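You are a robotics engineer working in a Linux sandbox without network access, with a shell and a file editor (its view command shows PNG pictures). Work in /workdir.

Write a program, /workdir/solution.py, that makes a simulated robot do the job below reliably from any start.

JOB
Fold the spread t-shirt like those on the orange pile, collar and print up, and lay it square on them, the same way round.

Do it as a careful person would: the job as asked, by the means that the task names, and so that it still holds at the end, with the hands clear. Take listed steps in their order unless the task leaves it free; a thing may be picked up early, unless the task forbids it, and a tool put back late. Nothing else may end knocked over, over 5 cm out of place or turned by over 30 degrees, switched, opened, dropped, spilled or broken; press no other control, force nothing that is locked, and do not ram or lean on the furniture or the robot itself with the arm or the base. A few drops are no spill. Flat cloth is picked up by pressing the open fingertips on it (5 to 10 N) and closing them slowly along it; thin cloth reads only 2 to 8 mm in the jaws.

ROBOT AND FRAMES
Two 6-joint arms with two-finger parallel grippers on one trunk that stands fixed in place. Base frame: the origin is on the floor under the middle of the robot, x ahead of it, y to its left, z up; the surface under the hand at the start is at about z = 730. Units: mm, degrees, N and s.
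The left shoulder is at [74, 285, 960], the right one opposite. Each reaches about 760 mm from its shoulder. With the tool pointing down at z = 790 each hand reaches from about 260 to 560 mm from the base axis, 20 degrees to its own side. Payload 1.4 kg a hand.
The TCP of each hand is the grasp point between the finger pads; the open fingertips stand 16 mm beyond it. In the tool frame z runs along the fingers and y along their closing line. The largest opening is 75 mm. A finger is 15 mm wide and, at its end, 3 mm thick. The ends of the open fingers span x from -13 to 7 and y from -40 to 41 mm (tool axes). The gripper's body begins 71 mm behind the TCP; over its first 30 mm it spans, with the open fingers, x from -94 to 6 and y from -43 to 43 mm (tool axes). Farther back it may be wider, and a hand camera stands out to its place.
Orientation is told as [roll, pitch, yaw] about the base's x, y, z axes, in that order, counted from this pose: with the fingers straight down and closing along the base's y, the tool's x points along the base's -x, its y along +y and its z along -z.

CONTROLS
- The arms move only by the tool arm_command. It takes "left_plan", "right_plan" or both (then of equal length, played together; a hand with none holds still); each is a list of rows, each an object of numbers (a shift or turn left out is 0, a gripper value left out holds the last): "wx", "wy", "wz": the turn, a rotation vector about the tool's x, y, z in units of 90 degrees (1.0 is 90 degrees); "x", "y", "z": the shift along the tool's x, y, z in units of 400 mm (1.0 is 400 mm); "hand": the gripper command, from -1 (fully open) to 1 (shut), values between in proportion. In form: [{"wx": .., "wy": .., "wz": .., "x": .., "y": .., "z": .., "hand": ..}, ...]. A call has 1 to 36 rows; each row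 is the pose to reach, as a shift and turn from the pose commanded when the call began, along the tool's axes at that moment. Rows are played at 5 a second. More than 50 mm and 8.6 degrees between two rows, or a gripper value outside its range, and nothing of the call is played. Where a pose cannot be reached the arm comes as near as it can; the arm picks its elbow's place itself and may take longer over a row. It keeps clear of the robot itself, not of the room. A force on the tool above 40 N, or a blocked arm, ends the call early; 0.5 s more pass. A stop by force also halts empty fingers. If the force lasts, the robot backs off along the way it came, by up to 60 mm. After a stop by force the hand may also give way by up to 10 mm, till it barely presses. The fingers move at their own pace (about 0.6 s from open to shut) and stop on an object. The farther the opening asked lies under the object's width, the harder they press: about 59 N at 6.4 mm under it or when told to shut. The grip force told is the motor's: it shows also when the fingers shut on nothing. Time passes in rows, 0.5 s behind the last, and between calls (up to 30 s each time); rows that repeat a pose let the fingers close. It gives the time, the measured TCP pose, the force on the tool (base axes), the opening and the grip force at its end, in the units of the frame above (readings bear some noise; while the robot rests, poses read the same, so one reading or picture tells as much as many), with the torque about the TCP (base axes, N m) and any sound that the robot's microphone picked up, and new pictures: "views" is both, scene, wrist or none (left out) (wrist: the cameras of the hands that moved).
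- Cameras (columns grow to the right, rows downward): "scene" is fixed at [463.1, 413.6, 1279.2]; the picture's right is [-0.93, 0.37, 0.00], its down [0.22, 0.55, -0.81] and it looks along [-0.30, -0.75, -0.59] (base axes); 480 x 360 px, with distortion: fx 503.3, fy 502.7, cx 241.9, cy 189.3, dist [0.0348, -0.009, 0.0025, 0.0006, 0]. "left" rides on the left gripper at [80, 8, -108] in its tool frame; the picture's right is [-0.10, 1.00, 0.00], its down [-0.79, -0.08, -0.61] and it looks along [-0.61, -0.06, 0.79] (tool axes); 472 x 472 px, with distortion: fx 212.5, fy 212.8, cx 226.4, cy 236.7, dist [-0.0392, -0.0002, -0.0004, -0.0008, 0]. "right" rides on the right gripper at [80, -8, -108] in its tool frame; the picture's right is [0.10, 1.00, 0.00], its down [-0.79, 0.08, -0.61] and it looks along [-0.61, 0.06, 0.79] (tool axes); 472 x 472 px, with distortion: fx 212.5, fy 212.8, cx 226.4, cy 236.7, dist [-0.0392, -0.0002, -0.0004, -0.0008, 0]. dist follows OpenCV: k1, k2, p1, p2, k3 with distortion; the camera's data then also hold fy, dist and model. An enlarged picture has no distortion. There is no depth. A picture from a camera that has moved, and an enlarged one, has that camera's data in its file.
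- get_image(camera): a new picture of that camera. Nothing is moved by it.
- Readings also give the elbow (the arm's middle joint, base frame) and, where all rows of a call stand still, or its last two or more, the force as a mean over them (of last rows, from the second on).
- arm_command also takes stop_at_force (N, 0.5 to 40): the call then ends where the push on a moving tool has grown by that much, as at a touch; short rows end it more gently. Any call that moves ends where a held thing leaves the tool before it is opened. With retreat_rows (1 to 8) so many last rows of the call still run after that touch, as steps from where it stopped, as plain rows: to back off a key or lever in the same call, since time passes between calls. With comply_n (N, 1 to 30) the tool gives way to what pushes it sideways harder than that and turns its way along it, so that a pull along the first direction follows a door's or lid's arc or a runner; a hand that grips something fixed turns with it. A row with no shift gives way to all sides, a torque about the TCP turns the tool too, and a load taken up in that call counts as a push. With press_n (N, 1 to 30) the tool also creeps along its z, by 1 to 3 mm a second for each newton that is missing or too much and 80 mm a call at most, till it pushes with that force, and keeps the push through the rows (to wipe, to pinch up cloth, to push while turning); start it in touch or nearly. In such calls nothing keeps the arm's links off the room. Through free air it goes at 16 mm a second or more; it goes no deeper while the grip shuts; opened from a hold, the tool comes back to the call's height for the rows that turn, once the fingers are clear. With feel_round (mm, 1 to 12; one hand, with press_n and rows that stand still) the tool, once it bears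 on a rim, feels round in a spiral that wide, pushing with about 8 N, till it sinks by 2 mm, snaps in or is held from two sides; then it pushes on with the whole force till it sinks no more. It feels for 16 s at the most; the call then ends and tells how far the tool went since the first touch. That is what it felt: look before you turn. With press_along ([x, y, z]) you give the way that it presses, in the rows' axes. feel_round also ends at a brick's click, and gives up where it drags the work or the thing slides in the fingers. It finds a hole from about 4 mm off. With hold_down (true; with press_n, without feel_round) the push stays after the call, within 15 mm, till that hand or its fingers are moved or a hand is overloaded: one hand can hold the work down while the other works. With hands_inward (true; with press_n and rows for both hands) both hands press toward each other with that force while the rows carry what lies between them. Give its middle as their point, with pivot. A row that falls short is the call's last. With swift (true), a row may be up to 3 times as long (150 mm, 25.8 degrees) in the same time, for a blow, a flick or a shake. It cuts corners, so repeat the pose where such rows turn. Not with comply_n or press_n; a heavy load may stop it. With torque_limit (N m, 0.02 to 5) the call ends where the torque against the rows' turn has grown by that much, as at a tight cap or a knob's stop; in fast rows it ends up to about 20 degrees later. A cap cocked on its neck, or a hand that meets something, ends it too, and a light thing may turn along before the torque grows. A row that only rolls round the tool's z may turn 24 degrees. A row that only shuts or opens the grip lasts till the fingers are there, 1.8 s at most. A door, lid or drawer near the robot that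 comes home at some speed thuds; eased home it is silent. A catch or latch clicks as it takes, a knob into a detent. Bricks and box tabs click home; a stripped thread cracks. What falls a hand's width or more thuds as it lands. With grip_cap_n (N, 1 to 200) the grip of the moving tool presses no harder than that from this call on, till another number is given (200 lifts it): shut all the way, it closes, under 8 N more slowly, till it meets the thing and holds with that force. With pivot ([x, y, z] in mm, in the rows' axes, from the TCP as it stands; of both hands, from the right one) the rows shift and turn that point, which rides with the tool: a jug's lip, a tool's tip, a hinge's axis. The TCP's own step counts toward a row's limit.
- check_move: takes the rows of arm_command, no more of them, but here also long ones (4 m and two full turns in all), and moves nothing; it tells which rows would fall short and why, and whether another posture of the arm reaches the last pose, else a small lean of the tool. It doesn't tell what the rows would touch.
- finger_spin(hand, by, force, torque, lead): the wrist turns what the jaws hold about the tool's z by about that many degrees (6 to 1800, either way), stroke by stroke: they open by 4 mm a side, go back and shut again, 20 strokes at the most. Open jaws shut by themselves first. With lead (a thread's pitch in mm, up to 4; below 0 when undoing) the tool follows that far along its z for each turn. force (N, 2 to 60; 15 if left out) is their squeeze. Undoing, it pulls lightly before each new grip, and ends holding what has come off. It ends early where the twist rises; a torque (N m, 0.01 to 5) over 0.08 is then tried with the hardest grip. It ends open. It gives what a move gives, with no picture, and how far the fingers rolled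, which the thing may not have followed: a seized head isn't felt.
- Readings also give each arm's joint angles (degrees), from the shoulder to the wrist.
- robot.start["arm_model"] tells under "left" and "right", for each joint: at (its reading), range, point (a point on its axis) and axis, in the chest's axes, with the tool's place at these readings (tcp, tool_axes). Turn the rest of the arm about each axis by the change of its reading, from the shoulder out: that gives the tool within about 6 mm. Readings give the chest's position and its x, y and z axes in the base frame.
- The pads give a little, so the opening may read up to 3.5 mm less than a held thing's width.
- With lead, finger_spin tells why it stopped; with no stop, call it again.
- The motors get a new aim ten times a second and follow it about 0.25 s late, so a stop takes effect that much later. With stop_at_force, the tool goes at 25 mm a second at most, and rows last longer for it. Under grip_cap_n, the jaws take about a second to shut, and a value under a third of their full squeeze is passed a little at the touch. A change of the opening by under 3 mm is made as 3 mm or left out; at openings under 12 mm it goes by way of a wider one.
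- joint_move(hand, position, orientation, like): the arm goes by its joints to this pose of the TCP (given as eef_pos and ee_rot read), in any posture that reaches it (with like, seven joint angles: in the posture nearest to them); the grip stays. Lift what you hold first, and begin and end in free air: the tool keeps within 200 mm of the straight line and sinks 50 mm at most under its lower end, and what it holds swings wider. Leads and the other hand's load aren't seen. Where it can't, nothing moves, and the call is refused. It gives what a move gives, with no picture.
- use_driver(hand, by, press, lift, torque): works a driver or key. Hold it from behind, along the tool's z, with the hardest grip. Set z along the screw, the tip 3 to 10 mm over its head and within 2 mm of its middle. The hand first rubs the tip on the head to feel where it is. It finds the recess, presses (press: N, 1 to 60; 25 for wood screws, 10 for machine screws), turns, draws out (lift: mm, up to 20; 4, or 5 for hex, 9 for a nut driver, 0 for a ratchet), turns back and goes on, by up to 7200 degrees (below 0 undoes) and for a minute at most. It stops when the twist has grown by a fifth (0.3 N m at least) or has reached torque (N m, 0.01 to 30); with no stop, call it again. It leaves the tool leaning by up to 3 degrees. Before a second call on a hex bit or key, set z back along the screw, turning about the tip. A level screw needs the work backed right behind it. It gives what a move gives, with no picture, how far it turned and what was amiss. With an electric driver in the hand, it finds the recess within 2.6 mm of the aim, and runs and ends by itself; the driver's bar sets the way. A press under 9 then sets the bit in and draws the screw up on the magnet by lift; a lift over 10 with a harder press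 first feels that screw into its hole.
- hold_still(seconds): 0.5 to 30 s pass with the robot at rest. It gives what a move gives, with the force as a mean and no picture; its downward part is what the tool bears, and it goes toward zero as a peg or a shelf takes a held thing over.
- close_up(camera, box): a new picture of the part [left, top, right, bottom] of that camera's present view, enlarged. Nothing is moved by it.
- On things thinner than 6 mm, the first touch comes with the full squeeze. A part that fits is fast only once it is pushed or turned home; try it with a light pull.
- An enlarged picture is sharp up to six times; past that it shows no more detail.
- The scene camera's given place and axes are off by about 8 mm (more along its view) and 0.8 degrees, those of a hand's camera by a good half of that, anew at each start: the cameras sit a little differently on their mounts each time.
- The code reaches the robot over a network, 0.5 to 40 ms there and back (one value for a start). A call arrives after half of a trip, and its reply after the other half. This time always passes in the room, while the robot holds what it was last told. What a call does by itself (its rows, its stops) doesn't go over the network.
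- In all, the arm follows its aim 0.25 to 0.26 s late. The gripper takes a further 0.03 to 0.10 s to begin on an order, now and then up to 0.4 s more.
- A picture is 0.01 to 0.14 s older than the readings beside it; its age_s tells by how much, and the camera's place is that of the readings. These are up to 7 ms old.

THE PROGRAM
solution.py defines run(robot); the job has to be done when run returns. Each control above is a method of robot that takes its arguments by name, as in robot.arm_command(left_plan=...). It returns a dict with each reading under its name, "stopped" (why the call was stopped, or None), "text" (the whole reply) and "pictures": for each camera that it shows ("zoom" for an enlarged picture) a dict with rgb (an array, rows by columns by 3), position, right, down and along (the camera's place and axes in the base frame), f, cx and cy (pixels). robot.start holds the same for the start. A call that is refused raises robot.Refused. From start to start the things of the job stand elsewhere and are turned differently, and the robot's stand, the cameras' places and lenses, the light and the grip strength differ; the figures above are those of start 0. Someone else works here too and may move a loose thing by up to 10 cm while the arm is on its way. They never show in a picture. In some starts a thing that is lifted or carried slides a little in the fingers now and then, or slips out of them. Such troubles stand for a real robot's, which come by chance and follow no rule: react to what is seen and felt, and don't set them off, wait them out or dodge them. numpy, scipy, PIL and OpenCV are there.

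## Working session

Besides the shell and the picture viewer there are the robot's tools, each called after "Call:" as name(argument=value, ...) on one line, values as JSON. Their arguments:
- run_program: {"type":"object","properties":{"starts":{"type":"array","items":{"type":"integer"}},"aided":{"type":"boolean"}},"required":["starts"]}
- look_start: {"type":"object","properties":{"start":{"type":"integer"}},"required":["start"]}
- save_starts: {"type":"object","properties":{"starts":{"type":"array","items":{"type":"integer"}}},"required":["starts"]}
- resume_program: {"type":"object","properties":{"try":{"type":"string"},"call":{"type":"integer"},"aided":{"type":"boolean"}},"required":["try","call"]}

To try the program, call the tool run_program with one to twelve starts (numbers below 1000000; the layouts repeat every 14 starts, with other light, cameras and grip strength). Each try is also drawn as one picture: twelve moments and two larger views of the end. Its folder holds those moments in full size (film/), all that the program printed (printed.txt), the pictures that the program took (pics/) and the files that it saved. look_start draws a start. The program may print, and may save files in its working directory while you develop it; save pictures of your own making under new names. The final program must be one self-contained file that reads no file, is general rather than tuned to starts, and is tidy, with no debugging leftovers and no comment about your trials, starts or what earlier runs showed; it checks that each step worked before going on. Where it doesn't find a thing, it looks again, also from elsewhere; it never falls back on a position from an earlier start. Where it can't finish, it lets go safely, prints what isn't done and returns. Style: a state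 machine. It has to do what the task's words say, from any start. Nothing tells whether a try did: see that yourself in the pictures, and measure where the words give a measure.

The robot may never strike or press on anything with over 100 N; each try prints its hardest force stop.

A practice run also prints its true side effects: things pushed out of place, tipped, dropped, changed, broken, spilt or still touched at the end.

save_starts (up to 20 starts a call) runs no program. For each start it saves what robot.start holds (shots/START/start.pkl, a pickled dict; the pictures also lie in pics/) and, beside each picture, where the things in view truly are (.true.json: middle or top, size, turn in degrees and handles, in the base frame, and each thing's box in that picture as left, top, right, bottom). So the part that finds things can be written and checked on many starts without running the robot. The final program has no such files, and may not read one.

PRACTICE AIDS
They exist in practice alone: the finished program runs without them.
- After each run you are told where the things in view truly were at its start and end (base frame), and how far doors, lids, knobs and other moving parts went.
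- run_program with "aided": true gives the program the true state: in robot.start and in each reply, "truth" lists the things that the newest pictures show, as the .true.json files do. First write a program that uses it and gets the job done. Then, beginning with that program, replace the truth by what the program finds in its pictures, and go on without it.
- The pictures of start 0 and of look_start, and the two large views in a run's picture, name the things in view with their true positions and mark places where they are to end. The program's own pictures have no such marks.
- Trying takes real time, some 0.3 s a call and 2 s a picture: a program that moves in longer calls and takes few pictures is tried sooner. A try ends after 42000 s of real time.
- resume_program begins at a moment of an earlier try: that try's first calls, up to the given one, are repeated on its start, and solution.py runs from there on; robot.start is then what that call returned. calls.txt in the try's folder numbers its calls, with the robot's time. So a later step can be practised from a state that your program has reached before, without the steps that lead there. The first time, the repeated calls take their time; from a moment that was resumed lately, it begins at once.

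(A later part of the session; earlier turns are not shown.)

```bash
cd /workdir; cat p1_head.py p2_arm.py
```

```text
"""Fold a spread t-shirt and lay it on the pile of folded ones.

The shirt lies print up.  The steps, each checked in the hand cameras' pictures:

  survey   find the shirt and the pile; calibrate both arms on the shirt's outline
  shift    slide the shirt under a fingertip until both hands can reach one fold line
  flip     lift it by that line and lay it down crosswise, print down, that side folded in
  side     fold the other side in
  halve    fold the shoulders over onto the hem, so that the print is up again
  carry    take it by that fold and bring it round to the pile's collar end
  lay      draw it onto the pile and let go
  smooth   stroke it flat
  inspect  compare it with the pile

A step that goes wrong leads to recover, which lets go, looks again and goes on from the form
that the shirt is in; if that does not help, give_up lets go and tells what is left to do.

Units are mm and degrees.  On the shirt, u runs from the collar to the hem and v across.
"""
from collections import namedtuple

import cv2
import numpy as np
from scipy.spatial.transform import Rotation

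SIDES = ("left", "right")
UP = np.array([0.0, 0.0, 1.0])
TABLE = 730.0
CLOTH = TABLE + 3.0

# Half of the garment's pattern as (u, v), from the back of the neck round to the hem.
PATTERN = np.array([(15, 0), (10.6, 32.6), (0, 50.2), (11, 61.3), (48.7, 151), (89.3, 224),
                    (103.7, 238), (184.7, 187), (165.8, 149), (400, 148)])
LENGTH, HALF_BODY = PATTERN[-1]


class Trouble(Exception):
    """A step cannot be carried out."""


# ---------------------------------------------------------------- geometry

def unit(v):
    return v / np.linalg.norm(v)


def cross(a, b):
    return np.array([a[1] * b[2] - a[2] * b[1], a[2] * b[0] - a[0] * b[2], a[0] * b[1] - a[1] * b[0]])


def wrap(degrees):
    return (degrees + 180.0) % 360.0 - 180.0


def heading(degrees):
    return np.array([np.cos(np.radians(degrees)), np.sin(np.radians(degrees))])


def bearing(v):
    return np.degrees(np.arctan2(v[1], v[0]))


def turn(vector):
    """Rotation matrix of a rotation vector in degrees."""
    return cv2.Rodrigues(np.radians(np.asarray(vector, float)))[0]


def turn_of(matrix):
    return Rotation.from_matrix(matrix).as_rotvec(degrees=True)


def tool(yaw, tilt=0.0, roll=0.0):
    """Tool axes: fingers down, rolled about the finger's width, tilted about the closing line, yawed."""
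    return turn([0, 0, yaw]) @ turn([0, -tilt, 0]) @ turn([roll, 0, 0]) @ np.diag([-1.0, 1.0, -1.0])


def at(xy, z):
    return np.array([xy[0], xy[1], z], float)


def place(pose, uv):
    """Base-frame xy of points given in the frame (x, y, direction of u)."""
    c, s = heading(pose[2])
    return np.asarray(uv, float) @ np.array([[c, s], [-s, c]]) + pose[:2]


def local(pose, xy):
    c, s = heading(pose[2])
    return (np.asarray(xy, float) - pose[:2]) @ np.array([[c, -s], [s, c]])


# ---------------------------------------------------------------- arms

JOINTS = [0, 1, 3, 4, 5, 6]
FINGERTIP = np.array([-3.0, 0.0, 16.0])
CAMERA = np.array([85.0, 0.0, -112.0])
SIGHT = unit(np.array([-0.2, 0.0, 1.0]))  # the middle of what a hand camera sees past the fingers
SHELF = np.array([(-500, -440, 0), (150, 440, 850)], float)  # the robot's own stand
FOOT_RADIUS, FOOT_TOP = 45.0, 960.0
FRICTION_LAG = np.array([0.3, 1.1, 0.8, 0.9, 0.75, 0.9])  # degrees by which each joint trails its command
COMPLIANCE = np.array([0.65, 0.65, 0.65, 1.7, 3.0, 3.0])  # degrees by which each joint yields to 1 N m
HAND_BALLS = np.array([(0, 0, 0, 12), (-12, 0, -40, 25), (-45, 0, -85, 50), (-45, 45, -70, 38), (-45, -45, -70, 38),
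                       (-44, 0, -125, 35), (10, 0, -124, 10), (45, 0, -118, 10), (*CAMERA, 24)], float)


class Arm:
    """One arm: closed-form kinematics, its calibration, and the pose it was last told."""

    def __init__(self, side, start):
        self.side = side
        model = start["arm_model"][side]
        chest, axes = np.array(start["chest position"]), np.array(start["chest axes"]).T
        points = np.array(model["point"])[JOINTS] @ axes.T + chest
        lines = np.array(model["axis"])[JOINTS] @ axes.T
        tcp, R = axes @ model["tcp"] + chest, axes @ np.array(model["tool_axes"]).T
        wrist = points[5] + lines[5] * ((points[4] - points[5]) @ lines[5])
        self.base = points[0]
        self.shoulder = np.linalg.norm((points[1] - points[0])[:2]), points[1][2]
        self.links = [np.linalg.norm(b - a) for a, b in zip(points[1:4], (points[2], points[3], wrist))]
        self.wrist = R.T @ (wrist - tcp)
        angles, _, own = self.posture(tcp, R)
        sign = np.sign((own * lines).sum(1))
        ends = sign[:, None] * (np.array(model["range"])[JOINTS] - np.array(model["at"])[JOINTS, None])
        self.limits = np.sort(ends, axis=1) + angles[:, None]
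        self.error = np.zeros(12)  # six joint offsets, then the camera mount's turn and shift
        self.lag = np.zeros(6)
        self.read(start)
        self.told = self.goal = self.reading

    def posture(self, p, R):
        """Joint angles, points and axes for a tool pose; out of reach, the arm is straight."""
        upper, fore, neck = self.links
        wrist, z = p + R @ self.wrist, R[:, 2]
        out = unit(at(wrist - self.base, 0))
        across = cross(UP, out)
        drop = unit(z - across * (z @ across))
        shoulder = at(self.base + out * self.shoulder[0], self.shoulder[1])
        end = wrist - neck * drop
        span = np.linalg.norm(end - shoulder)
        bend = np.arccos(np.clip((span ** 2 - upper ** 2 - fore ** 2) / (2 * upper * fore), -1, 1))
        first = (np.arctan2((end - shoulder) @ out, (end - shoulder)[2])
                 - np.arctan2(fore * np.sin(bend), upper + fore * np.cos(bend)))
        elbow = shoulder + upper * (np.sin(first) * out + np.cos(first) * UP)
        swing = cross(across, drop)
        angles = wrap(np.degrees([np.arctan2(out[1], out[0]), first, bend,
                                  np.arctan2(drop @ out, drop[2]) - first - bend,
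                                  np.arctan2(cross(drop, z) @ swing, drop @ z),
                                  np.arctan2(cross(swing, R[:, 0]) @ z, swing @ R[:, 0])]))
        return (angles, np.array([self.base, shoulder, elbow, end, wrist, wrist]),
                np.array([UP, across, across, across, swing, z]))

    def clears(self, p, R):
        """True if the pose keeps the hand off the robot's stand and off the foot of its own arm."""
        centres = p + HAND_BALLS[:, :3] @ R.T
        stand = np.linalg.norm(centres - np.clip(centres, *SHELF), axis=1)
        foot = np.linalg.norm(centres - np.clip(centres, at(self.base, 0), at(self.base, FOOT_TOP)), axis=1) - FOOT_RADIUS
        return bool(np.all(np.minimum(stand, foot) > HAND_BALLS[:, 3] + 10))

    def reaches(self, p, R):
        """True if the pose is clear and leaves room at every joint."""
        angles = self.posture(p, R)[0]
        return bool(self.clears(p, R) and angles[2] > 30 and np.all(angles > self.limits[:, 0] + 7)
                    and np.all(angles < self.limits[:, 1] - 7))

    def leanings(self, p, R):
        axis = cross(unit(at(p - self.base, 0)), UP)
        return (turn(axis * lean) @ R for lean in sorted(range(-40, 70, 2), key=abs))

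    def touching(self, tip, yaw, most=46, roll=0.0):
        """The most upright pose with the fingertips at tip and room above it, or None."""
        for tilt in sorted(range(-30, most + 1, 2), key=abs):
            R = tool(yaw, 0, roll) @ turn([0, -tilt, 0])
            p = tip - R @ FINGERTIP + UP * 10 * abs(R[2, 0])
            if all(self.reaches(p + UP * lift, R) for lift in (-25, 0, 60)):
                return p, R
        return None

    def holding(self, tip, R):
        """The pose with the fingertips at tip, leaned from R in the arm's plane no more than it takes."""
        for leaned in self.leanings(tip, R):
            if self.reaches(tip - leaned @ FINGERTIP, leaned):
                return tip - leaned @ FINGERTIP, leaned
        raise Trouble(f"the {self.side} hand cannot reach {np.round(tip)}")

    def viewing(self, point, yaw, distance):
        """A pose from which the hand's camera has the point in plain view."""
        for R in self.leanings(point, tool(yaw)):
            p = point - R @ (SIGHT * distance + CAMERA)
            if self.reaches(p, R):
                return p, R
        raise Trouble(f"the {self.side} camera cannot be brought over {np.round(point)}")

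    def balls(self, p, R):
        """Centres and radii of balls that cover the arm."""
        _, (_, shoulder, elbow, end, wrist, _), axes = self.posture(p, R)
        chain = np.vstack([np.linspace(shoulder, elbow, 5), np.linspace(elbow, end, 7), wrist, wrist + 40 * axes[4]])
        return (np.vstack([chain, p + HAND_BALLS[:, :3] @ R.T]),
                np.r_[[42] * 5, [35] * 6, 45, 40, 40, HAND_BALLS[:, 3]])

    def twists(self, p, R, point):
        """6 x 6: the turn (degrees) of the tool and the shift of a point on it, per degree of each joint."""
        _, points, axes = self.posture(p, R)
        return np.vstack([axes.T, np.radians(np.cross(axes, point - points)).T])

    def nudged(self, p, R, joints):
        step = self.twists(p, R, p) @ joints
        return p + step[3:], turn(step[:3]) @ R

    def read(self, reply):
        R = Rotation.from_euler("xyz", reply[self.side + "_ee_rot"], degrees=True).as_matrix() @ tool(0)
        self.reading = np.array(reply[self.side + "_eef_pos"], float), R
        self.angles = reply[self.side + "_joint angles"]
        self.opening = reply[self.side + "_opening"]
        self.force = np.array(reply[self.side + "_force"], float)

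    @property
    def pose(self):
        """Where the tool truly is."""
        return self.nudged(*self.reading, self.error[:6])

    @property
    def tip(self):
        p, R = self.pose
        return p + R @ FINGERTIP

    @property
    def holds(self):
        """True if the fingers are shut with cloth between them."""
        return 0.3 < self.opening < 10

    def aims(self, poses):
        """What to command for these true poses, allowing for the joints' offsets and friction."""
        before, result = self.posture(*self.pose)[0], []
        for p, R in poses:
            angles = self.posture(p, R)[0]
            self.lag = np.clip(self.lag + wrap(angles - before), -FRICTION_LAG, FRICTION_LAG)
            result.append(self.nudged(p, R, self.lag - self.error[:6]))
            before = angles
        return result

    def bearing_down(self, pose, force):
        """The command that, instead of this one, pushes the fingertips straight down with this much more force."""
        lever = np.degrees(self.twists(*self.reading, self.reading[0] + self.reading[1] @ FINGERTIP)[5]) / 1000
        return self.nudged(*pose, -COMPLIANCE * lever * force)

    def row(self, p, R):
        shift = self.told[1].T @ (p - self.told[0]) / 400
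        spin = turn_of(self.told[1].T @ R) / 90
        return {key: float(value) for key, value in zip(("x", "y", "z", "wx", "wy", "wz"), (*shift, *spin))}


def gap(arms, poses):
    """The least distance between the two arms in these poses."""
    (a, ra), (b, rb) = (arms[side].balls(*poses[side]) for side in SIDES)
    return (np.linalg.norm(a[:, None] - b, axis=2) - ra[:, None] - rb).min()
```

```bash
cd /workdir; cat p3_vision.py p4_motion.py
```

```text
# ---------------------------------------------------------------- pictures

ARM_SPREAD = np.array([1.0, 1.0, 1.8, 2.5, 2.2, 2.2, 0.6, 0.6, 0.6, 4.0, 4.0, 4.0])
HAND_VIEW_SPREAD = np.array([0.5, 0.5, 0.4, 2.5, 2.5, 2.5])
SCENE_VIEW_SPREAD = np.array([0.7, 0.7, 0.7, 7.0, 7.0, 7.0])
FINGER_OUTLINES = ([(155, 190), (192, 190), (188, 300), (30, 310), (70, 265)],
                   [(268, 190), (305, 190), (385, 265), (420, 310), (268, 300)])
SHUT_FINGER_OUTLINE = [(185, 188), (275, 188), (360, 300), (100, 300)]


class View:
    """One picture: its orange patches, their outlines as rays, and the camera's place."""

    def __init__(self, picture, arm=None):
        self.arm = arm
        self.origin = np.array(picture["position"], float)
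        self.axes = np.array([picture["right"], picture["down"], picture["along"]], float).T
        self.lens = np.array([[picture["f"], 0, picture["cx"]],
                              [0, picture.get("fy", picture["f"]), picture["cy"]], [0, 0, 1]])
        self.distortion = np.array(picture.get("dist", np.zeros(5)), float)
        self.rgb = cv2.GaussianBlur(picture["rgb"].astype(np.float32), (0, 0), 0.7)
        self.hidden = np.zeros(self.rgb.shape[:2], np.uint8)
        self.spread = SCENE_VIEW_SPREAD
        if arm:
            self.spread = HAND_VIEW_SPREAD
            R = arm.reading[1]
            mount = np.block([[R, np.zeros((3, 3))], [np.zeros((3, 3)), R]])
            self.coupling = np.hstack([arm.twists(*arm.reading, self.origin), mount])
            self.hidden[298:] = 1
            for outline in FINGER_OUTLINES if arm.opening > 70 else [SHUT_FINGER_OUTLINE]:
                cv2.fillPoly(self.hidden, [np.array(outline)], 1)
            if 15 < arm.opening <= 70:
                cv2.fillPoly(self.hidden, [cv2.convexHull(np.vstack(FINGER_OUTLINES))], 1)
        self.warm = self.orange()
        orange = self.warm & (1 - self.hidden)
        contours = [c for c in cv2.findContours(orange, cv2.RETR_EXTERNAL, cv2.CHAIN_APPROX_NONE)[0]
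                    if cv2.contourArea(c) > 200]
        self.cloth = cv2.drawContours(np.zeros_like(orange), contours, -1, 1, -1)
        self.printed = cv2.erode(self.cloth, np.ones((7, 7), np.uint8)) & (1 - orange)
        self.edge = self.rays(np.vstack([np.zeros((0, 2))] + [self.refine(c[:, 0]) for c in contours])[::3])

    def orange(self):
        """The pixels that are much warmer than the grey table; glare pales the cloth, so bright ones need less."""
        red, green, blue = np.moveaxis(self.rgb, 2, 0)
        warmth = (red - blue) / (red + green + blue + 12)
        grey = (warmth < 0.14) & (red + green + blue > 200) & (self.hidden == 0)
        cast = np.median(warmth[grey]) if grey.sum() > 500 else 0.0
        least = cast + np.interp(red, [40, 100, 190, 235], [0.25, 0.19, 0.165, 0.125])
        found = (warmth > least) & (red > 1.08 * green)
        return cv2.morphologyEx(found.astype(np.uint8), cv2.MORPH_OPEN, np.ones((3, 3), np.uint8))

    def refine(self, contour):
        """Sub-pixel points where the cloth borders on the table."""
        along = (np.roll(contour, -3, 0) - np.roll(contour, 3, 0)).astype(float)
        normal = along[:, ::-1] * [-1, 1] / (np.linalg.norm(along, axis=1)[:, None] + 1e-9)
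        steps = np.arange(-4, 4.1, 0.5)
        grid = (contour[:, None] + normal[:, None] * steps[:, None]).astype(np.float32)
        profile = cv2.remap(self.rgb, grid[..., 0], grid[..., 1], cv2.INTER_LINEAR)
        inner, outer = profile[:, :3].mean(1), profile[:, -2:].mean(1)
        cast = (outer[:, 0] + 3) / (outer[:, 2] + 3)
        tint = profile[..., 0] - np.clip(cast, 0.6, 1.6)[:, None] * profile[..., 2]
        high, low = tint[:, :3].mean(1), tint[:, -2:].mean(1)
        share = np.clip((tint - low[:, None]) / np.maximum(high - low, 1)[:, None], 0, 1)
        offset = steps[0] - 0.25 + 0.5 * share.sum(1)
        fringe = cv2.dilate(np.pad(self.hidden, 1, constant_values=1), np.ones((9, 9), np.uint8))[1:-1, 1:-1]
        good = ((high - low > 15) & (cast < 1.6) & (np.abs(offset) < 2.5) & (outer.sum(1) > 0.4 * inner.sum(1))
                & (fringe[contour[:, 1], contour[:, 0]] == 0))
        return (contour + normal * offset[:, None])[good]

    def rays(self, pixels):
        if len(pixels) == 0:
            return np.zeros((0, 3))
        flat = cv2.undistortPoints(np.asarray(pixels, float).reshape(-1, 1, 2), self.lens, self.distortion)[:, 0]
        return np.c_[flat, np.ones(len(flat))]

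    def error(self):
        return self.coupling @ self.arm.error if self.arm else np.zeros(6)

    def camera(self, error=None):
        error = self.error() if error is None else error
        return self.origin + error[3:], turn(error[:3]) @ self.axes

    def ground(self, rays, z, error=None):
        """Where rays meet the level z."""
        origin, axes = self.camera(error)
        d = rays @ axes.T
        return origin[:2] + d[:, :2] * ((z - origin[2]) / np.minimum(d[:, 2:], -0.02))

    def pixels(self, xy, z):
        """Where points on the level z appear; far off the picture if they are out of view."""
        origin, axes = self.camera()
        d = (np.concatenate([xy, np.full_like(xy[..., :1], z)], axis=-1) - origin) @ axes
        flat = d[..., :2] / np.maximum(d[..., 2:], 1.0)
        r2 = (flat ** 2).sum(-1, keepdims=True)
        k1, k2 = self.distortion[:2]
        pixel = flat * (1 + k1 * r2 + k2 * r2 ** 2) * self.lens.diagonal()[:2] + self.lens[:2, 2]
        pixel[(r2[..., 0] > 3.5) | (d[..., 2] < 1)] = -9
        return pixel.astype(np.float32)

    def sample(self, image, xy, z):
        """The image's values at a grid of points on the level z, and which of them are in sight."""
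        pixel = self.pixels(xy, z)
        return tuple(cv2.remap(layer, pixel[..., 0], pixel[..., 1], cv2.INTER_NEAREST)
                     for layer in (image, 1 - self.hidden))

    def evidence(self, xy, z):
        """1 where the grid shows cloth, -1 where it shows something else, 0 where it is hidden."""
        cloth, seen = self.sample(self.cloth, xy, z)
        return (2.0 * cloth - 1) * seen

    def ignore(self, polygon, z):
        """Forget what lies within or close to a polygon."""
        height, width = self.hidden.shape
        rows, columns = np.mgrid[2:height:4, 2:width:4]
        near = depth_in(polygon, self.ground(self.rays(np.c_[columns.ravel(), rows.ravel()]), z)) > -20
        near = cv2.resize(near.reshape(rows.shape).astype(np.uint8), (width, height), interpolation=cv2.INTER_NEAREST)
        self.hidden |= near
        self.cloth &= 1 - near
        self.edge = self.edge[depth_in(polygon, self.ground(self.edge, z)) <= -20]

    def keep_edges(self, polygon, z):
        """Forget the outline points that lie outside a polygon."""
        self.edge = self.edge[depth_in(polygon, self.ground(self.edge, z)) > 0]

    def border(self, point, outward, z):
        """How far beyond a point the cloth ends in this direction, or None if that is not in sight."""
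        steps = np.arange(-45, 45, 0.5)
        seen = self.evidence(grid(np.r_[point, bearing(outward)], steps, np.array([-6.0, 0.0, 6.0])), z).mean(1)
        ends = [i for i in range(10, len(steps) - 16) if seen[i - 10:i].min() > 0 and seen[i + 3:i + 16].max() < 0
                and seen[i] <= 0]
        return min(steps[ends], key=abs) if ends else None

    def overhang(self, finger, outward):
        """How far the cloth reaches beyond a fingertip that bears on it, toward the other finger."""
        xy = grid(np.r_[finger[:2], bearing(outward)], np.arange(0.0, 50.0), np.arange(-25.0, 25.0))
        return int((self.sample(self.warm, xy, finger[2] + 4)[0].sum(1) >= 5).sum())

    def ink(self, centre, z, radius=80.0):
        """The middle of the print that lies near a point, or None."""
        xy = grid(np.r_[centre, 0], *[np.arange(-radius, radius, 1.5)] * 2)
        found = (self.sample(self.printed, xy, z)[0] > 0) & (np.linalg.norm(xy - centre, axis=2) < radius)
        return xy[found].mean(0) if found.sum() > 60 else None


def depth_in(polygon, points):
    """How far inside a polygon each point lies; negative outside."""
    outline = polygon.astype(np.float32)
    return np.array([cv2.pointPolygonTest(outline, (float(x), float(y)), True) for x, y in points])


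def grid(pose, us, vs):
    return place(pose, np.stack(np.meshgrid(us, vs, indexing="ij"), axis=-1))


def nearest_on(polygon, points):
    """For each point: the nearest side, the place along it, that side's normal and the distance."""
    sides = np.roll(polygon, -1, 0) - polygon
    share = np.clip(((points[:, None] - polygon) * sides).sum(2) / ((sides ** 2).sum(1) + 1e-9), 0, 1)
    away = points[:, None] - polygon - share[..., None] * sides
    side = (away ** 2).sum(2).argmin(1)
    every = np.arange(len(points))
    away = away[every, side]
    distance = np.linalg.norm(away, axis=1)
    return side, share[every, side][:, None], away / (distance[:, None] + 1e-9), distance


def fit(shape, guess, spread, views, learn=False, rough=12.0):
    """Fit shape(parameters) -> (polygon, z) to the outlines in the views.

    Each camera may be a little off; with learn, the arms' calibration is fitted too.  Returns
    the parameters, the calibration and each view's share of outline points that agree.
    """
    n = len(guess)
    arms = sorted({view.arm for view in views if view.arm and learn}, key=lambda arm: arm.side)
    column = {arm: n + 6 * len(views) + 12 * k for k, arm in enumerate(arms)}
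    prior = np.concatenate([guess, np.zeros(6 * len(views) + 12 * len(arms))])
    weight = np.concatenate([spread] + [view.spread for view in views] + [ARM_SPREAD] * len(arms)) ** -2.0
    x = prior.copy()
    for arm in arms:
        x[column[arm]:column[arm] + 12] = arm.error
    for scale in np.r_[np.geomspace(rough, 1.0, 9), 1.0, 1.0]:
        polygon, z = shape(x[:n])
        moved = [shape(x[:n] + 0.01 * step) for step in np.eye(n)]
        normal_matrix, slope, agree = np.diag(weight), weight * (x - prior), []
        for k, view in enumerate(views):
            own = slice(n + 6 * k, n + 6 * k + 6)
            shared = slice(column[view.arm], column[view.arm] + 12) if view.arm in column else None
            error = x[own] + (view.coupling @ x[shared] if shared else view.error())
            points = view.ground(view.edge, z, error)
            side, share, normal, distance = nearest_on(polygon, points)
            origin = view.camera(error)[0]
            ray = np.c_[points - origin[:2], np.full(len(points), z - origin[2])]
            lean = (ray[:, :2] * normal).sum(1) / ray[:, 2]
            plane = np.c_[normal, -lean]
            per_pixel = np.linalg.norm(ray, axis=1) * np.linalg.norm(plane, axis=1) / view.lens[0, 0]
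            J = np.zeros((len(points), len(x)))
            J[:, own] = np.c_[np.radians(np.cross(ray, plane)), plane]
            if shared:
                J[:, shared] = J[:, own] @ view.coupling
            for i, (other, other_z) in enumerate(moved):
                change = (other - polygon) / 0.01
                change = change[side] * (1 - share) + change[(side + 1) % len(polygon)] * share
                J[:, i] = lean * (other_z - z) / 0.01 - (change * normal).sum(1)
            near = distance < 25 + 4 * scale
            noise = np.hypot(per_pixel, 0.8)
            w = near / (1 + (distance / noise / scale) ** 2) / (noise * max(1.5, scale)) ** 2
            normal_matrix += J.T @ (J * w[:, None])
            slope += J.T @ (w * distance)
            agree.append(np.sum(distance < 2.5 * noise) / max(near.sum(), 15))
        x -= np.linalg.solve(normal_matrix, slope)
    return x[:n], {arm: x[column[arm]:column[arm] + 12] for arm in arms}, np.array(agree)


def likeness(views, polygon, z, reach=np.inf):
    """How well an outline parts cloth from table in a band along it, within reach of the cameras: 1 at best."""
    low, high = polygon.min(0) - 40, polygon.max(0) + 40
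    xy = grid(np.zeros(3), np.arange(low[0], high[0], 7.0), np.arange(low[1], high[1], 7.0))
    depth = depth_in(polygon, xy.reshape(-1, 2)).reshape(xy.shape[:2])
    wanted = np.sign(depth) * ((np.abs(depth) > 10) & (np.abs(depth) < 40))
    votes = np.array([wanted * view.evidence(xy, z) * (np.linalg.norm(xy - view.origin[:2], axis=2) < reach)
                      for view in views])
    return float(np.mean([(side * votes).sum() / max(np.abs(side * votes).sum(), 1) for side in (wanted > 0, wanted < 0)]))


def mirrored(half, other=None):
    other = half if other is None else other
    return np.vstack([half, other[:0:-1] * [1, -1]])


def folded_half(top, bottom):
    """Half the pattern with its side folded in along a line from v = top (u = 0) to v = bottom (hem)."""
    u = np.interp(top + (bottom - top) * 0.06, PATTERN[2:7, 1], PATTERN[2:7, 0])
    return np.vstack([PATTERN[:4], [(u, top + (bottom - top) * u / LENGTH), (LENGTH, bottom)]])


def spread_shape(p):
    return place(p, mirrored(PATTERN)), CLOTH


def flipped_shape(p):
    """The shirt with the side at negative v folded in."""
    return place(p, mirrored(PATTERN, folded_half(p[3], p[4]))), CLOTH + 1


def strip_shape(p):
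    return place(p, mirrored(folded_half(p[5], p[6]), folded_half(p[3], p[4]))), CLOTH + 4


def folded_shape(p):
    """A shirt folded in two: its pose, then its length, its width and the height of its outline."""
    half = np.vstack([folded_half(p[4] / 2, p[4] / 2)[:-1], (p[3], p[4] / 2)])
    return place(p, mirrored(half)), p[5]


def search(views, outline, z, angles, cell=8.0):
    """The pose at which an outline best covers the cloth in the views, and how well (1 at best)."""
    xs, ys = np.arange(0, 950, cell), np.arange(-850, 850, cell)
    seen = sum(view.evidence(grid(np.zeros(3), xs, ys), z) for view in views)
    seen = np.clip(seen, -1, 1).astype(np.float32)
    centre, size, best = outline.mean(0), int(340 / cell), (-np.inf, None)
    for angle in angles:
        corners = place(np.array([0, 0, angle]), outline - centre) / cell + size
        inside = cv2.fillPoly(np.zeros((2 * size + 1,) * 2, np.uint8), [np.round(corners[:, ::-1]).astype(np.int32)], 1)
        ring = cv2.dilate(inside, np.ones((9, 9), np.uint8)) - inside
        kernel = inside.astype(np.float32) - ring
        score = cv2.filter2D(seen, -1, kernel / np.abs(kernel).sum(), borderType=cv2.BORDER_CONSTANT)
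        i, j = np.unravel_index(score.argmax(), score.shape)
        if score[i, j] > best[0]:
            best = score[i, j], np.r_[place(np.array([xs[i], ys[j], angle]), -centre), angle]
    return best[1], best[0]


# ---------------------------------------------------------------- motion

OPEN, SHUT = 75.0, 0.0
HOVER = 85.0
PINCH_FORCE = 7.0
PARK = {"left": (np.array([310.0, 430.0, 990.0]), tool(0, 5)), "right": (np.array([310.0, -430.0, 990.0]), tool(0, 5))}


def raised(pose, lift):
    return pose[0] + UP * lift, pose[1]


def subdivide(starts, routes, step, spin):
    """Rows through the routes' poses, the same number for each hand, none longer than step and spin."""
    paths, last = {side: [] for side in routes}, dict(starts)
    for poses in zip(*routes.values()):
        legs = {side: (p - last[side][0], turn_of(last[side][1].T @ R)) for side, (p, R) in zip(routes, poses)}
        count = max(max(np.linalg.norm(shift) / step, np.linalg.norm(w) / spin) for shift, w in legs.values())
        for side, (shift, w) in legs.items():
            p, R = last[side]
            shares = np.linspace(0, 1, max(1, int(np.ceil(count))) + 1)[1:]
            paths[side] += [(p + shift * share, R @ turn(w * share)) for share in shares]
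        last = dict(zip(routes, poses))
    return paths


class Hands:
    """Both arms, moved through true poses in the base frame."""

    def __init__(self, robot):
        self.robot = robot
        self.arms = {side: Arm(side, robot.start) for side in SIDES}

    def views(self, reply):
        return [View(picture, self.arms.get(name)) for name, picture in reply["pictures"].items()]

    def look(self, *cameras):
        return [view for camera in cameras for view in self.views(self.robot.get_image(camera=camera))]

    def send(self, paths, openings=None):
        """Command these poses row by row; an opening is one width or a width for each row."""
        count = len(next(iter(paths.values())))
        for first in range(0, count, 36):
            plans = {side: [self.arms[side].row(*pose) for pose in path[first:first + 36]]
                     for side, path in paths.items()}
            for side, opening in (openings or {}).items():
                for row, width in zip(plans[side], np.broadcast_to(opening, count)[first:]):
                    row["hand"] = float(1 - 2 * width / OPEN)
            reply = self.robot.arm_command(**{side + "_plan": plan for side, plan in plans.items()})
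            for arm in self.arms.values():
                arm.read(reply)
            ended_early = reply["stopped"] or next((key for key in reply if "out of reach" in key), None)
            for side, path in paths.items():
                self.arms[side].told = self.arms[side].reading if ended_early else path[first:first + 36][-1]
            if ended_early:
                for side in paths:
                    self.arms[side].goal = self.arms[side].pose
                raise Trouble(ended_early)

    def move(self, routes, openings=None, step=42.0, spin=7.5, rest=0):
        """Go through each hand's poses in straight lines."""
        paths = subdivide({side: self.arms[side].goal for side in routes}, routes, step, spin)
        aims = {side: self.arms[side].aims(path + path[-1:] * rest) for side, path in paths.items()}
        for side, route in routes.items():
            self.arms[side].goal = route[-1]
        self.send(subdivide({side: self.arms[side].told for side in routes}, aims, 49.0, 8.4), openings)

    def possible(self, routes):
        """True if the robot itself sees no trouble in going through these poses."""
        plans = {side + "_plan": [arm.row(*arm.nudged(*pose, -arm.error[:6])) for pose in routes[side]]
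                 for side, arm in self.arms.items()}
        return "fall short" not in self.robot.check_move(**plans)["text"]

    def go(self, poses, openings=None, **pace):
        self.move({side: [pose] for side, pose in poses.items()}, openings, **pace)

    def reset(self):
        """Command each arm, in free air, to where it reads, so that its commanded pose is known exactly."""
        for side, arm in self.arms.items():
            p, R = arm.told = arm.reading
            orientation = Rotation.from_matrix(R @ tool(0).T).as_euler("xyz", degrees=True)
            arm.read(self.robot.joint_move(hand=side, position=p.tolist(), orientation=orientation.tolist(), like=arm.angles))
            arm.goal = arm.pose

    def grip(self, openings):
        self.send({side: [self.arms[side].told] * np.size(width) for side, width in openings.items()}, openings)

    def slide(self, shifts, openings):
        """Shift hands that bear on something, a row for each shift, without changing their push."""
        paths = {side: [(self.arms[side].told[0] + shift, self.arms[side].told[1]) for shift in rows] for side, rows in shifts.items()}
        for side, rows in shifts.items():
            self.arms[side].goal = self.arms[side].goal[0] + rows[-1], self.arms[side].goal[1]
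        self.send(paths, openings)

    def press(self, poses, force):
        """Come down from above onto these poses and bear on what lies there with about this force."""
        self.go({side: raised(pose, 25) for side, pose in poses.items()}, step=28.0)
        self.go({side: raised(pose, 12) for side, pose in poses.items()})
        arms = [self.arms[side] for side in poses]
        idle = {arm: np.clip(arm.force[2], -1, 3) for arm in arms}
        aims = {arm.side: arm.aims([raised(poses[arm.side], 3)]) for arm in arms}
        for arm in arms:
            arm.goal = poses[arm.side]
            aims[arm.side].append(arm.bearing_down(aims[arm.side][0], force))
        for _ in range(4):
            self.send(subdivide({arm.side: arm.told for arm in arms}, aims, 12.0, 4.0))
            short = {arm: np.clip(force + idle[arm] - arm.force[2], -4, 4) for arm in arms}
            if max(map(abs, short.values())) < 2.0:
                break
            aims = {arm.side: [arm.bearing_down(arm.told, 0.8 * short[arm])] for arm in arms}
```

```bash
cd /workdir; sed -n 1,340p p5_job.py
```

```text
# ---------------------------------------------------------------- the job

PILE_TOP = TABLE + 60
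PILE_FORM = [187.0, 166.0, PILE_TOP - 4]
SQUARE = np.array([(-1, -1), (1, -1), (1, 1), (-1, 1)]) * 90.0
WIDTH, DEPTH, THICKNESS = 170.0, 182.0, 30.0  # of the folded shirt
FOLD = WIDTH / 2
TOLERANCE = 25.0
SURVEY_SPOTS = [(440, 30), (490, 110), (400, -50)]
PILE_SPOTS = [(360, -420), (460, -320), (330, -550)]
MOST_DRAGS, MOST_SETBACKS = 8, 5

# Sliding the spread shirt: the middle of its weight, its radius of gyration, and where a fingertip may drag it.
MIDDLE, GYRATION = np.array([185.0, 0.0]), 140.0
DRAG_SPOTS = [(50, 35), (60, 100), (100, 160), (125, 195), (170, 115), (235, 115), (300, 115), (365, 115), (365, 40)]
READY_ANGLE = 42.0

# Turning it over: the grips on the fold line, and the hands' way as (x, z) on either side of y = WORK_Y.
FLIP_GRIPS, FLIP_OPENING = {"left": (368.0, FOLD + 5), "right": (60.0, FOLD + 5)}, 50.0
WORK_Y = 105.0
HANG = (222.0, 1045.0)
LAY = [(245.0, 1022.0), (400.0, 895.0), (510.0, 785.0), (552.0, 748.0)]

# A grip on an edge: its place, the edge's outward direction, the hand's yaw, how far in it bites,
# the angle by which the outer finger dips below the inner one, and how far friction holds the hand back.
Edge = namedtuple("Edge", "uv outward yaw bite dip lag", defaults=[0.0, 0.0])
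# The point of the shirt that a hand holds, and how far off the expected place that hand saw the shirt.
Hold = namedtuple("Hold", "uv offset")
EDGE_OPENING = 48.0
LEAST_BITE = 20.0  # with less cloth than this between them, the fingers slide off the edge
RETRIES = (7.0, 13.0)  # how much deeper the fingers bite after a miss
SIDE_EDGES = {"left": Edge(np.array([370.0, HALF_BODY]), 90, 0, 27), "right": Edge(np.array([130.0, 221.4]), 58, -32, 30)}
SIDE_LOOP = {"left": 7.0, "right": 15.0}  # cloth taken up by the fold's round
STRIP_WIDTHS = np.array([WIDTH - 6, WIDTH - 1])  # at the shoulders, which widen when they are turned over, and at the hem

# Halving: the grips on the shoulders, with v counted from the side fold.
SHOULDER_EDGES = {"left": Edge(np.array([20.0, -7.0]), 135, -135, 22, 3, 10), "right": Edge(np.array([20.0, 7.0]), 220, -50, 22)}
# Yaw, tilt and roll that keep the hands apart while they hold both shoulders.
WAITING = (-15, 42, -15)
RISING = {"left": (-25, 33, -10), "right": (30, 14, 22)}
ALOFT = {"left": (5, 15, -33), "right": (18, 24, 30)}
LANDING = {"left": (3, 20, -30), "right": (20, 28, 30)}
# The shoulders' way, as distance from the hem and height: the draw, on to the top of the arc, and down.
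DRAW, ARC_UP, ARC_DOWN, LANDED = (292, 110), [(185, 110), (143, 114)], [(102, 120), (66, 90), (42, 52)], (34, 20)
HEM_Y = 100.0  # the hem is drawn this far, into both hands' reach
LEAD = {"left": -5.0, "right": 5.0}  # each hand's pull along the strip in the draw
SPREAD = {"left": 3.0, "right": -18.0}  # each hand's pull across the strip, which keeps it taut
BRUSH = {"left": (30.0, 12.0), "right": (-15.0, 17.0)}  # the direction and lift with which each hand brushes its shoulder flat

# Carrying: the bite on the fold, then the way as place, height, twist and roll of the hand.
BITE_ROLL, BITE_SLIDE, BITE_CLEARANCE = 40.0, 32.0, 4.0
# Places count from the pile's collar, heights from the table; the twist is a share of the whole turn.
CARRYING = [((-105, -160), 35, 0.1, 35), ((-125, -45), 50, 0.55, 18), ((-80, 7), 112, 0.95, -10), ((-20, 7), 140, 1, -15)]
# Places count from the pile's fold, heights from its top; the hand stays high until the shirt's end is over the edge.
LAYING = [((-146, 7), 92, -10), ((-86, 7), 85, 5), ((-53, 7), 55, 22), ((-35, 7), 28, 35), ((-23, 7), 18, 40)]
TRAIL = 2.0  # degrees by which the shirt trails the turning hand
HANGING = np.array([(-170, -110), (10, -110), (10, 110), (-170, 110)], float)  # what the carried shirt hides, from the grip

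# Smoothing: where each stroke begins, counted from the fold, and its direction; none may catch in the neck opening.
STROKES = [((-70, 10), 90), ((-70, -10), -90), ((-78, 55), 170), ((-78, -55), -170)]
STROKE_OPENING, STROKE_HEIGHT, STROKE_FORCE, STROKE_ROLL, STROKE_LAG = 15.0, 6.0, 5.0, 8.0, 4.0

# The form that each state works on, its nominal sizes, and the directions in which it may lie.
FORMS = {"shift": (spread_shape, [], range(-180, 180, 6)),
         "side": (flipped_shape, [FOLD] * 2, range(60, 121, 6)),
         "halve": (strip_shape, [FOLD] * 4, range(60, 121, 6)),
         "carry": (folded_shape, [DEPTH, WIDTH, CLOTH + 12], range(-180, -89, 6))}
LEFT_TO_DO = {**dict.fromkeys(("survey", "shift", "flip"), "the shirt is not folded"),
              **dict.fromkeys(("side", "halve"), "the shirt is only partly folded"),
              **dict.fromkeys(("carry", "lay"), "the folded shirt is not on the pile"),
              **dict.fromkeys(("smooth", "inspect"), "the shirt does not lie smooth and square on the pile")}


def attitude(yaw, skew, tilt, roll):
    return tool(yaw + skew, 0, roll) @ turn([0, -tilt, 0])


def dragged(pose, spots, moves, steps=8):
    """Middle and direction of the spread shirt after a fingertip has dragged each spot by each move."""
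    finger, middle = np.array(spots, float), np.tile(place(pose, MIDDLE), (len(spots), 1))
    angle, step = np.full(len(spots), pose[2]), moves / steps
    for _ in range(steps):
        arm = finger - middle
        spin = (arm[:, 0] * step[:, 1] - arm[:, 1] * step[:, 0]) / (GYRATION ** 2 + (arm ** 2).sum(1))
        c, s = np.cos(spin), np.sin(spin)
        finger = finger + step
        middle = finger - np.c_[c * arm[:, 0] - s * arm[:, 1], s * arm[:, 0] + c * arm[:, 1]]
        angle = angle + np.degrees(spin)
    return middle, angle


def find_folded(view, form):
    """The folded shirt of about this form that a view shows print up, or None; the print tells which end is which."""
    pose = search([view], *folded_shape(np.r_[0, 0, 0, form]), range(0, 360, 10), 6.0)[0]
    middle = place(pose, (form[0] / 2, 0))
    ink = view.ink(middle, form[2])
    if ink is None:
        return None
    angle = wrap(pose[2] + 90 * np.round(wrap(bearing(ink - middle) - pose[2]) / 90))
    return np.r_[middle - heading(angle) * form[0] / 2, angle, form]


def find_again(shape, guess, spread, views, swing=18):
    """Measure a known thing, searching for it if it is not where it was; also tells how well it matches."""
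    if likeness(views, *shape(guess)) < 0.6:
        pose = search(views, *shape(np.r_[0, 0, 0, guess[3:]]), guess[2] + np.arange(-swing, swing + 1, 6))[0]
        guess = np.r_[pose, guess[3:]]
    found = fit(shape, guess, spread, views, rough=20.0)[0]
    return found, likeness(views, *shape(found))


class Job:
    """The state machine: each state is a method that returns the name of the next."""

    def __init__(self, robot):
        self.hands = Hands(robot)
        self.arms = self.hands.arms
        self.first = self.hands.views(robot.start)
        self.shape, self.shirt = spread_shape, None
        self.pile = None
        self.drags, self.setbacks = 0, []

    def step(self, state):
        """Carry out one state; trouble leads to recover, and too much of it to give_up."""
        try:
            return getattr(self, state)()
        except (Trouble, self.hands.robot.Refused) as trouble:
            print(f"{state}: {trouble}")
            self.note("TROUBLE", trouble)
            self.setbacks.append(state)
            if state == "give_up":
                return None
            return "recover" if len(self.setbacks) < MOST_SETBACKS else "give_up"

    def note(self, *things):
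        pass

    def note_look(self, *cameras):
        pass

    # ------------------------------------------------------------ seeing

    def look_at(self, sights):
        """Pictures from each hand's (point, yaw, distance)."""
        poses = {side: self.arms[side].viewing(*sight) for side, sight in sights.items()}
        self.hands.go(poses, dict.fromkeys(poses, OPEN), rest=1)
        return self.hands.look(*poses)

    def overview(self, middle, distance=400.0):
        x, y = np.clip(middle, (380, -60), (500, 120))
        return self.look_at({"left": (at((x, y + 150), CLOTH), -10, distance),
                             "right": (at((x, y - 150), CLOTH), 10, distance)}) + self.hands.look("scene")

    @property
    def pile_middle(self):
        return place(self.pile, (self.pile[3] / 2, 0))

    def without_pile(self, views):
        for view in views:
            for z in (TABLE, PILE_TOP):
                view.ignore(self.pile_middle + SQUARE, z)
        return views

    def outline(self, shirt=None):
        return self.shape(self.shirt if shirt is None else shirt)

    def middle(self):
        polygon = self.outline()[0]
        return (polygon.min(0) + polygon.max(0)) / 2

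    def locate(self, views, spread, swing=18):
        """Find the shirt in the form that it should have by now, and measure that form."""
        shirt, like = find_again(self.shape, self.shirt, spread, views, swing)
        self.note("located", shirt, like, likeness(views, *self.outline()))
        if like < 0.6:
            raise Trouble("the shirt does not look as it should")
        self.shirt = shirt

    def track(self, view):
        """The shirt's pose as one hand's camera sees it from close by, leaving out what the other hand holds up."""
        form = self.shirt[3:]
        self.without_pile([view])
        holding = [arm for arm in self.arms.values() if arm.holds]
        for arm in holding:
            view.ignore(place(np.r_[arm.tip[:2], self.shirt[2]], SQUARE), CLOTH)
        pose = fit(lambda p: self.shape(np.r_[p, form]), self.shirt[:3], (7, 7, 1.5), [view])[0]
        like = likeness([view], *self.outline(np.r_[pose, form]), reach=280)
        self.note("tracked", view.arm.side, pose - self.shirt[:3], like)
        if like < 0.45 and not holding:
            raise Trouble("the shirt has been moved")
        return np.r_[pose, form]

    def pile_view(self, middle, second=False):
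        return self.look_at({"right": (at(middle, PILE_TOP), *((-50, 270) if second else (0, 340)))})[0]

    def find_pile(self):
        """Measure the pile's top shirt, looking first where the pile was last seen."""
        for spot in ([] if self.pile is None else [self.pile_middle]) + PILE_SPOTS:
            views = [self.pile_view(spot)]
            views[0].ignore(*self.outline())
            guess = find_folded(views[0], PILE_FORM)
            if guess is None:
                continue
            views.append(self.pile_view(place(guess, (guess[3] / 2, 0)), second=True))
            views[1].ignore(*self.outline())
            pile = fit(folded_shape, guess, [20, 20, 10, 10, 10, 2], views)[0]
            self.note("pile", pile, likeness(views, *folded_shape(pile)))
            if likeness(views, *folded_shape(pile)) > 0.75:
                self.pile = pile
                return
        raise Trouble("the pile is not to be seen")

    def follow_pile(self):
        """Look past the hanging shirt, and measure the pile anew if it has been moved meanwhile."""
        view = self.hands.look("right")[0]
        for z in (CLOTH, PILE_TOP):
            view.ignore(place(np.r_[self.arms["right"].tip[:2], self.pile[2]], HANGING), z)
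        self.note("pile in place", likeness([view], *folded_shape(self.pile)))
        if likeness([view], *folded_shape(self.pile)) < 0.8:
            pile, like = find_again(folded_shape, self.pile, [40, 40, 10, 1, 1, 1], [view])
            if like > 0.9:
                self.pile = pile

    def find_laid(self):
        """Measure the shirt that has been laid on the pile; it lies higher than those below, and so looks larger."""
        views = [self.pile_view(self.pile_middle), self.pile_view(self.pile_middle, second=True)]
        guess = find_folded(views[0], self.pile[3:] + (0, 0, THICKNESS))
        if guess is None:
            raise Trouble("no print shows on top of the pile")
        rise = fit(folded_shape, guess, [20, 20, 8, 1, 1, 40], views, rough=20.0)[0][5] - self.pile[5]
        laid = fit(folded_shape, guess, [20, 20, 8, 15, 15, 1], views, rough=20.0)[0]
        self.note("laid", laid - self.pile, rise, likeness(views, *folded_shape(laid)))
        if rise < THICKNESS / 2 or likeness(views, *folded_shape(laid)) < 0.7:
            raise Trouble("no folded shirt has come to lie on the pile")
        return laid

    def find_hem(self, hem):
        """The frame at the middle of the hem, as the left hand sees it while the shoulders hang over it."""
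        def end(p):
            return place(p, [(-300, -p[3]), (0, -p[3]), (0, p[3]), (-300, p[3])]), CLOTH + 6

        view, half = self.hands.look("left")[0], self.shirt[[4, 6]].mean()
        view.keep_edges(place(hem, [(-120, -half - 45), (50, -half - 45), (50, half + 45), (-120, half + 45)]), CLOTH)
        found, _, agree = fit(end, np.r_[hem, half], [15, 18, 4, 3], [view], rough=20.0)
        self.note("hem", found[:3], found[:3] - hem, agree, len(view.edge))
        return found[:3] if agree[0] > 0.7 else hem

    # ------------------------------------------------------------ handling

    def approach(self, side, pose):
        p, R = pose
        return [self.arms[side].holding(p + R @ FINGERTIP + UP * lift, R) for lift in (HOVER + 40, HOVER)]

    def hover(self, poses):
        """Bring the open hands over these poses; returns each one's picture."""
        if not all(poses.values()):
            raise Trouble("the shirt lies out of reach")
        self.hands.move({side: self.approach(side, pose) for side, pose in poses.items()}, dict.fromkeys(poses, OPEN), rest=1)
        return dict(zip(poses, self.hands.look(*poses)))

    def press_on(self, poses, opening):
        """Press the open fingertips on the cloth; returns each hand's picture."""
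        self.hands.go({side: raised(pose, 48) for side, pose in poses.items()}, dict.fromkeys(poses, opening))
        self.hands.press(poses, PINCH_FORCE)
        views = self.without_pile(self.hands.look(*poses))
        like = max(likeness([view], *self.outline(), reach=280) for view in views)
        self.note("pressed", like)
        if like < 0.4 and not any(arm.holds for arm in self.arms.values()):
            raise Trouble("the shirt has been moved")
        return dict(zip(poses, views))

    def pinch(self, slides, opening):
        """Close the fingertips slowly along the cloth, each hand sliding as told meanwhile."""
        shares = np.linspace(0, 1, 9)[1:]
        self.hands.slide({side: np.outer(shares, at(slide, 0)) for side, slide in slides.items()},
                         dict.fromkeys(slides, opening * (1 - shares)))
        self.hands.grip(dict.fromkeys(slides, SHUT))
        self.note_look(*slides)

    def check_hold(self, sides, complaint="the cloth slipped from the fingers"):
        if not all(self.arms[side].holds for side in sides):
            raise Trouble(complaint)

    def sweep_in(self, edges):
        """Pinch the cloth at its edge: one finger bears on it, the other sweeps the edge in from the table."""
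        def pose_at(side):
            edge = edges[side]
            return self.arms[side].touching(at(points[side] + outward[side] * (EDGE_OPENING / 2 - edge.bite), CLOTH),
                                            wrap(self.shirt[2] + edge.yaw), roll=edge.dip * np.sign(wrap(edge.yaw - edge.outward)))

        def inner_finger(side):
            return self.arms[side].tip - at(outward[side], 0) * EDGE_OPENING / 2

        outward = {side: heading(self.shirt[2] + edge.outward) for side, edge in edges.items()}
        points = {side: place(self.shirt, edge.uv) for side, edge in edges.items()}
        poses, offsets = {side: pose_at(side) for side in edges}, {}
        for side, view in self.hover(poses).items():
            point = place(self.track(view), edges[side].uv)
            offsets[side] = point - points[side]
            points[side] = point + outward[side] * (view.border(point, outward[side], CLOTH) or 0)
            poses[side] = pose_at(side) or poses[side]
        for side, view in self.press_on(poses, EDGE_OPENING).items():
            bite = view.overhang(inner_finger(side), outward[side])
            self.note("overhang", side, bite)
            if bite < LEAST_BITE:
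                points[side] = points[side] - outward[side] * min(edges[side].bite + 2 - bite, RETRIES[-1])
                self.hands.go({side: raised(poses[side], 25)}, step=25.0)
                view = self.press_on({side: pose_at(side) or poses[side]}, EDGE_OPENING)[side]
                self.note("overhang again", side, view.overhang(inner_finger(side), outward[side]))
        holds = {side: Hold(local(self.shirt, inner_finger(side)[:2] - offsets[side]), offsets[side]) for side in edges}
        self.pinch({side: -outward[side] * (EDGE_OPENING / 2 + edge.lag) for side, edge in edges.items()}, EDGE_OPENING)
        return holds

    def take_edges(self, edges, thickness):
        """Take these edges; a hand that has caught less than this thickness of cloth tries again, farther in."""
        holds = self.sweep_in(edges)
        for more in RETRIES:
            again = {side: edge._replace(bite=edge.bite + more, lag=edge.lag + more) for side, edge in edges.items()
                     if self.arms[side].opening < thickness}
            if again:
                self.note("again", *again)
                self.hands.grip(dict.fromkeys(again, EDGE_OPENING))
                self.hands.go({side: raised(self.arms[side].goal, 40) for side in again}, step=25.0)
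                holds.update(self.sweep_in(again))
        self.check_hold(edges, "the fingers did not catch the cloth")
        return holds

    def take_shoulders(self):
        """Take the strip by both shoulders: the left hand first, which then leans back to make room for the right."""
        def take(side, fold):
            edge = SHOULDER_EDGES[side]
            return self.take_edges({side: edge._replace(uv=edge.uv + (0, fold))}, 2.0)

        left = self.arms["left"]
        self.hands.go({"right": PARK["right"]})
        holds = take("left", self.shirt[5])
        self.hands.go({"left": left.holding(left.tip + UP * 14, attitude(self.shirt[2] - 90, *WAITING))})
        return {**holds, **take("right", -self.shirt[3])}
```

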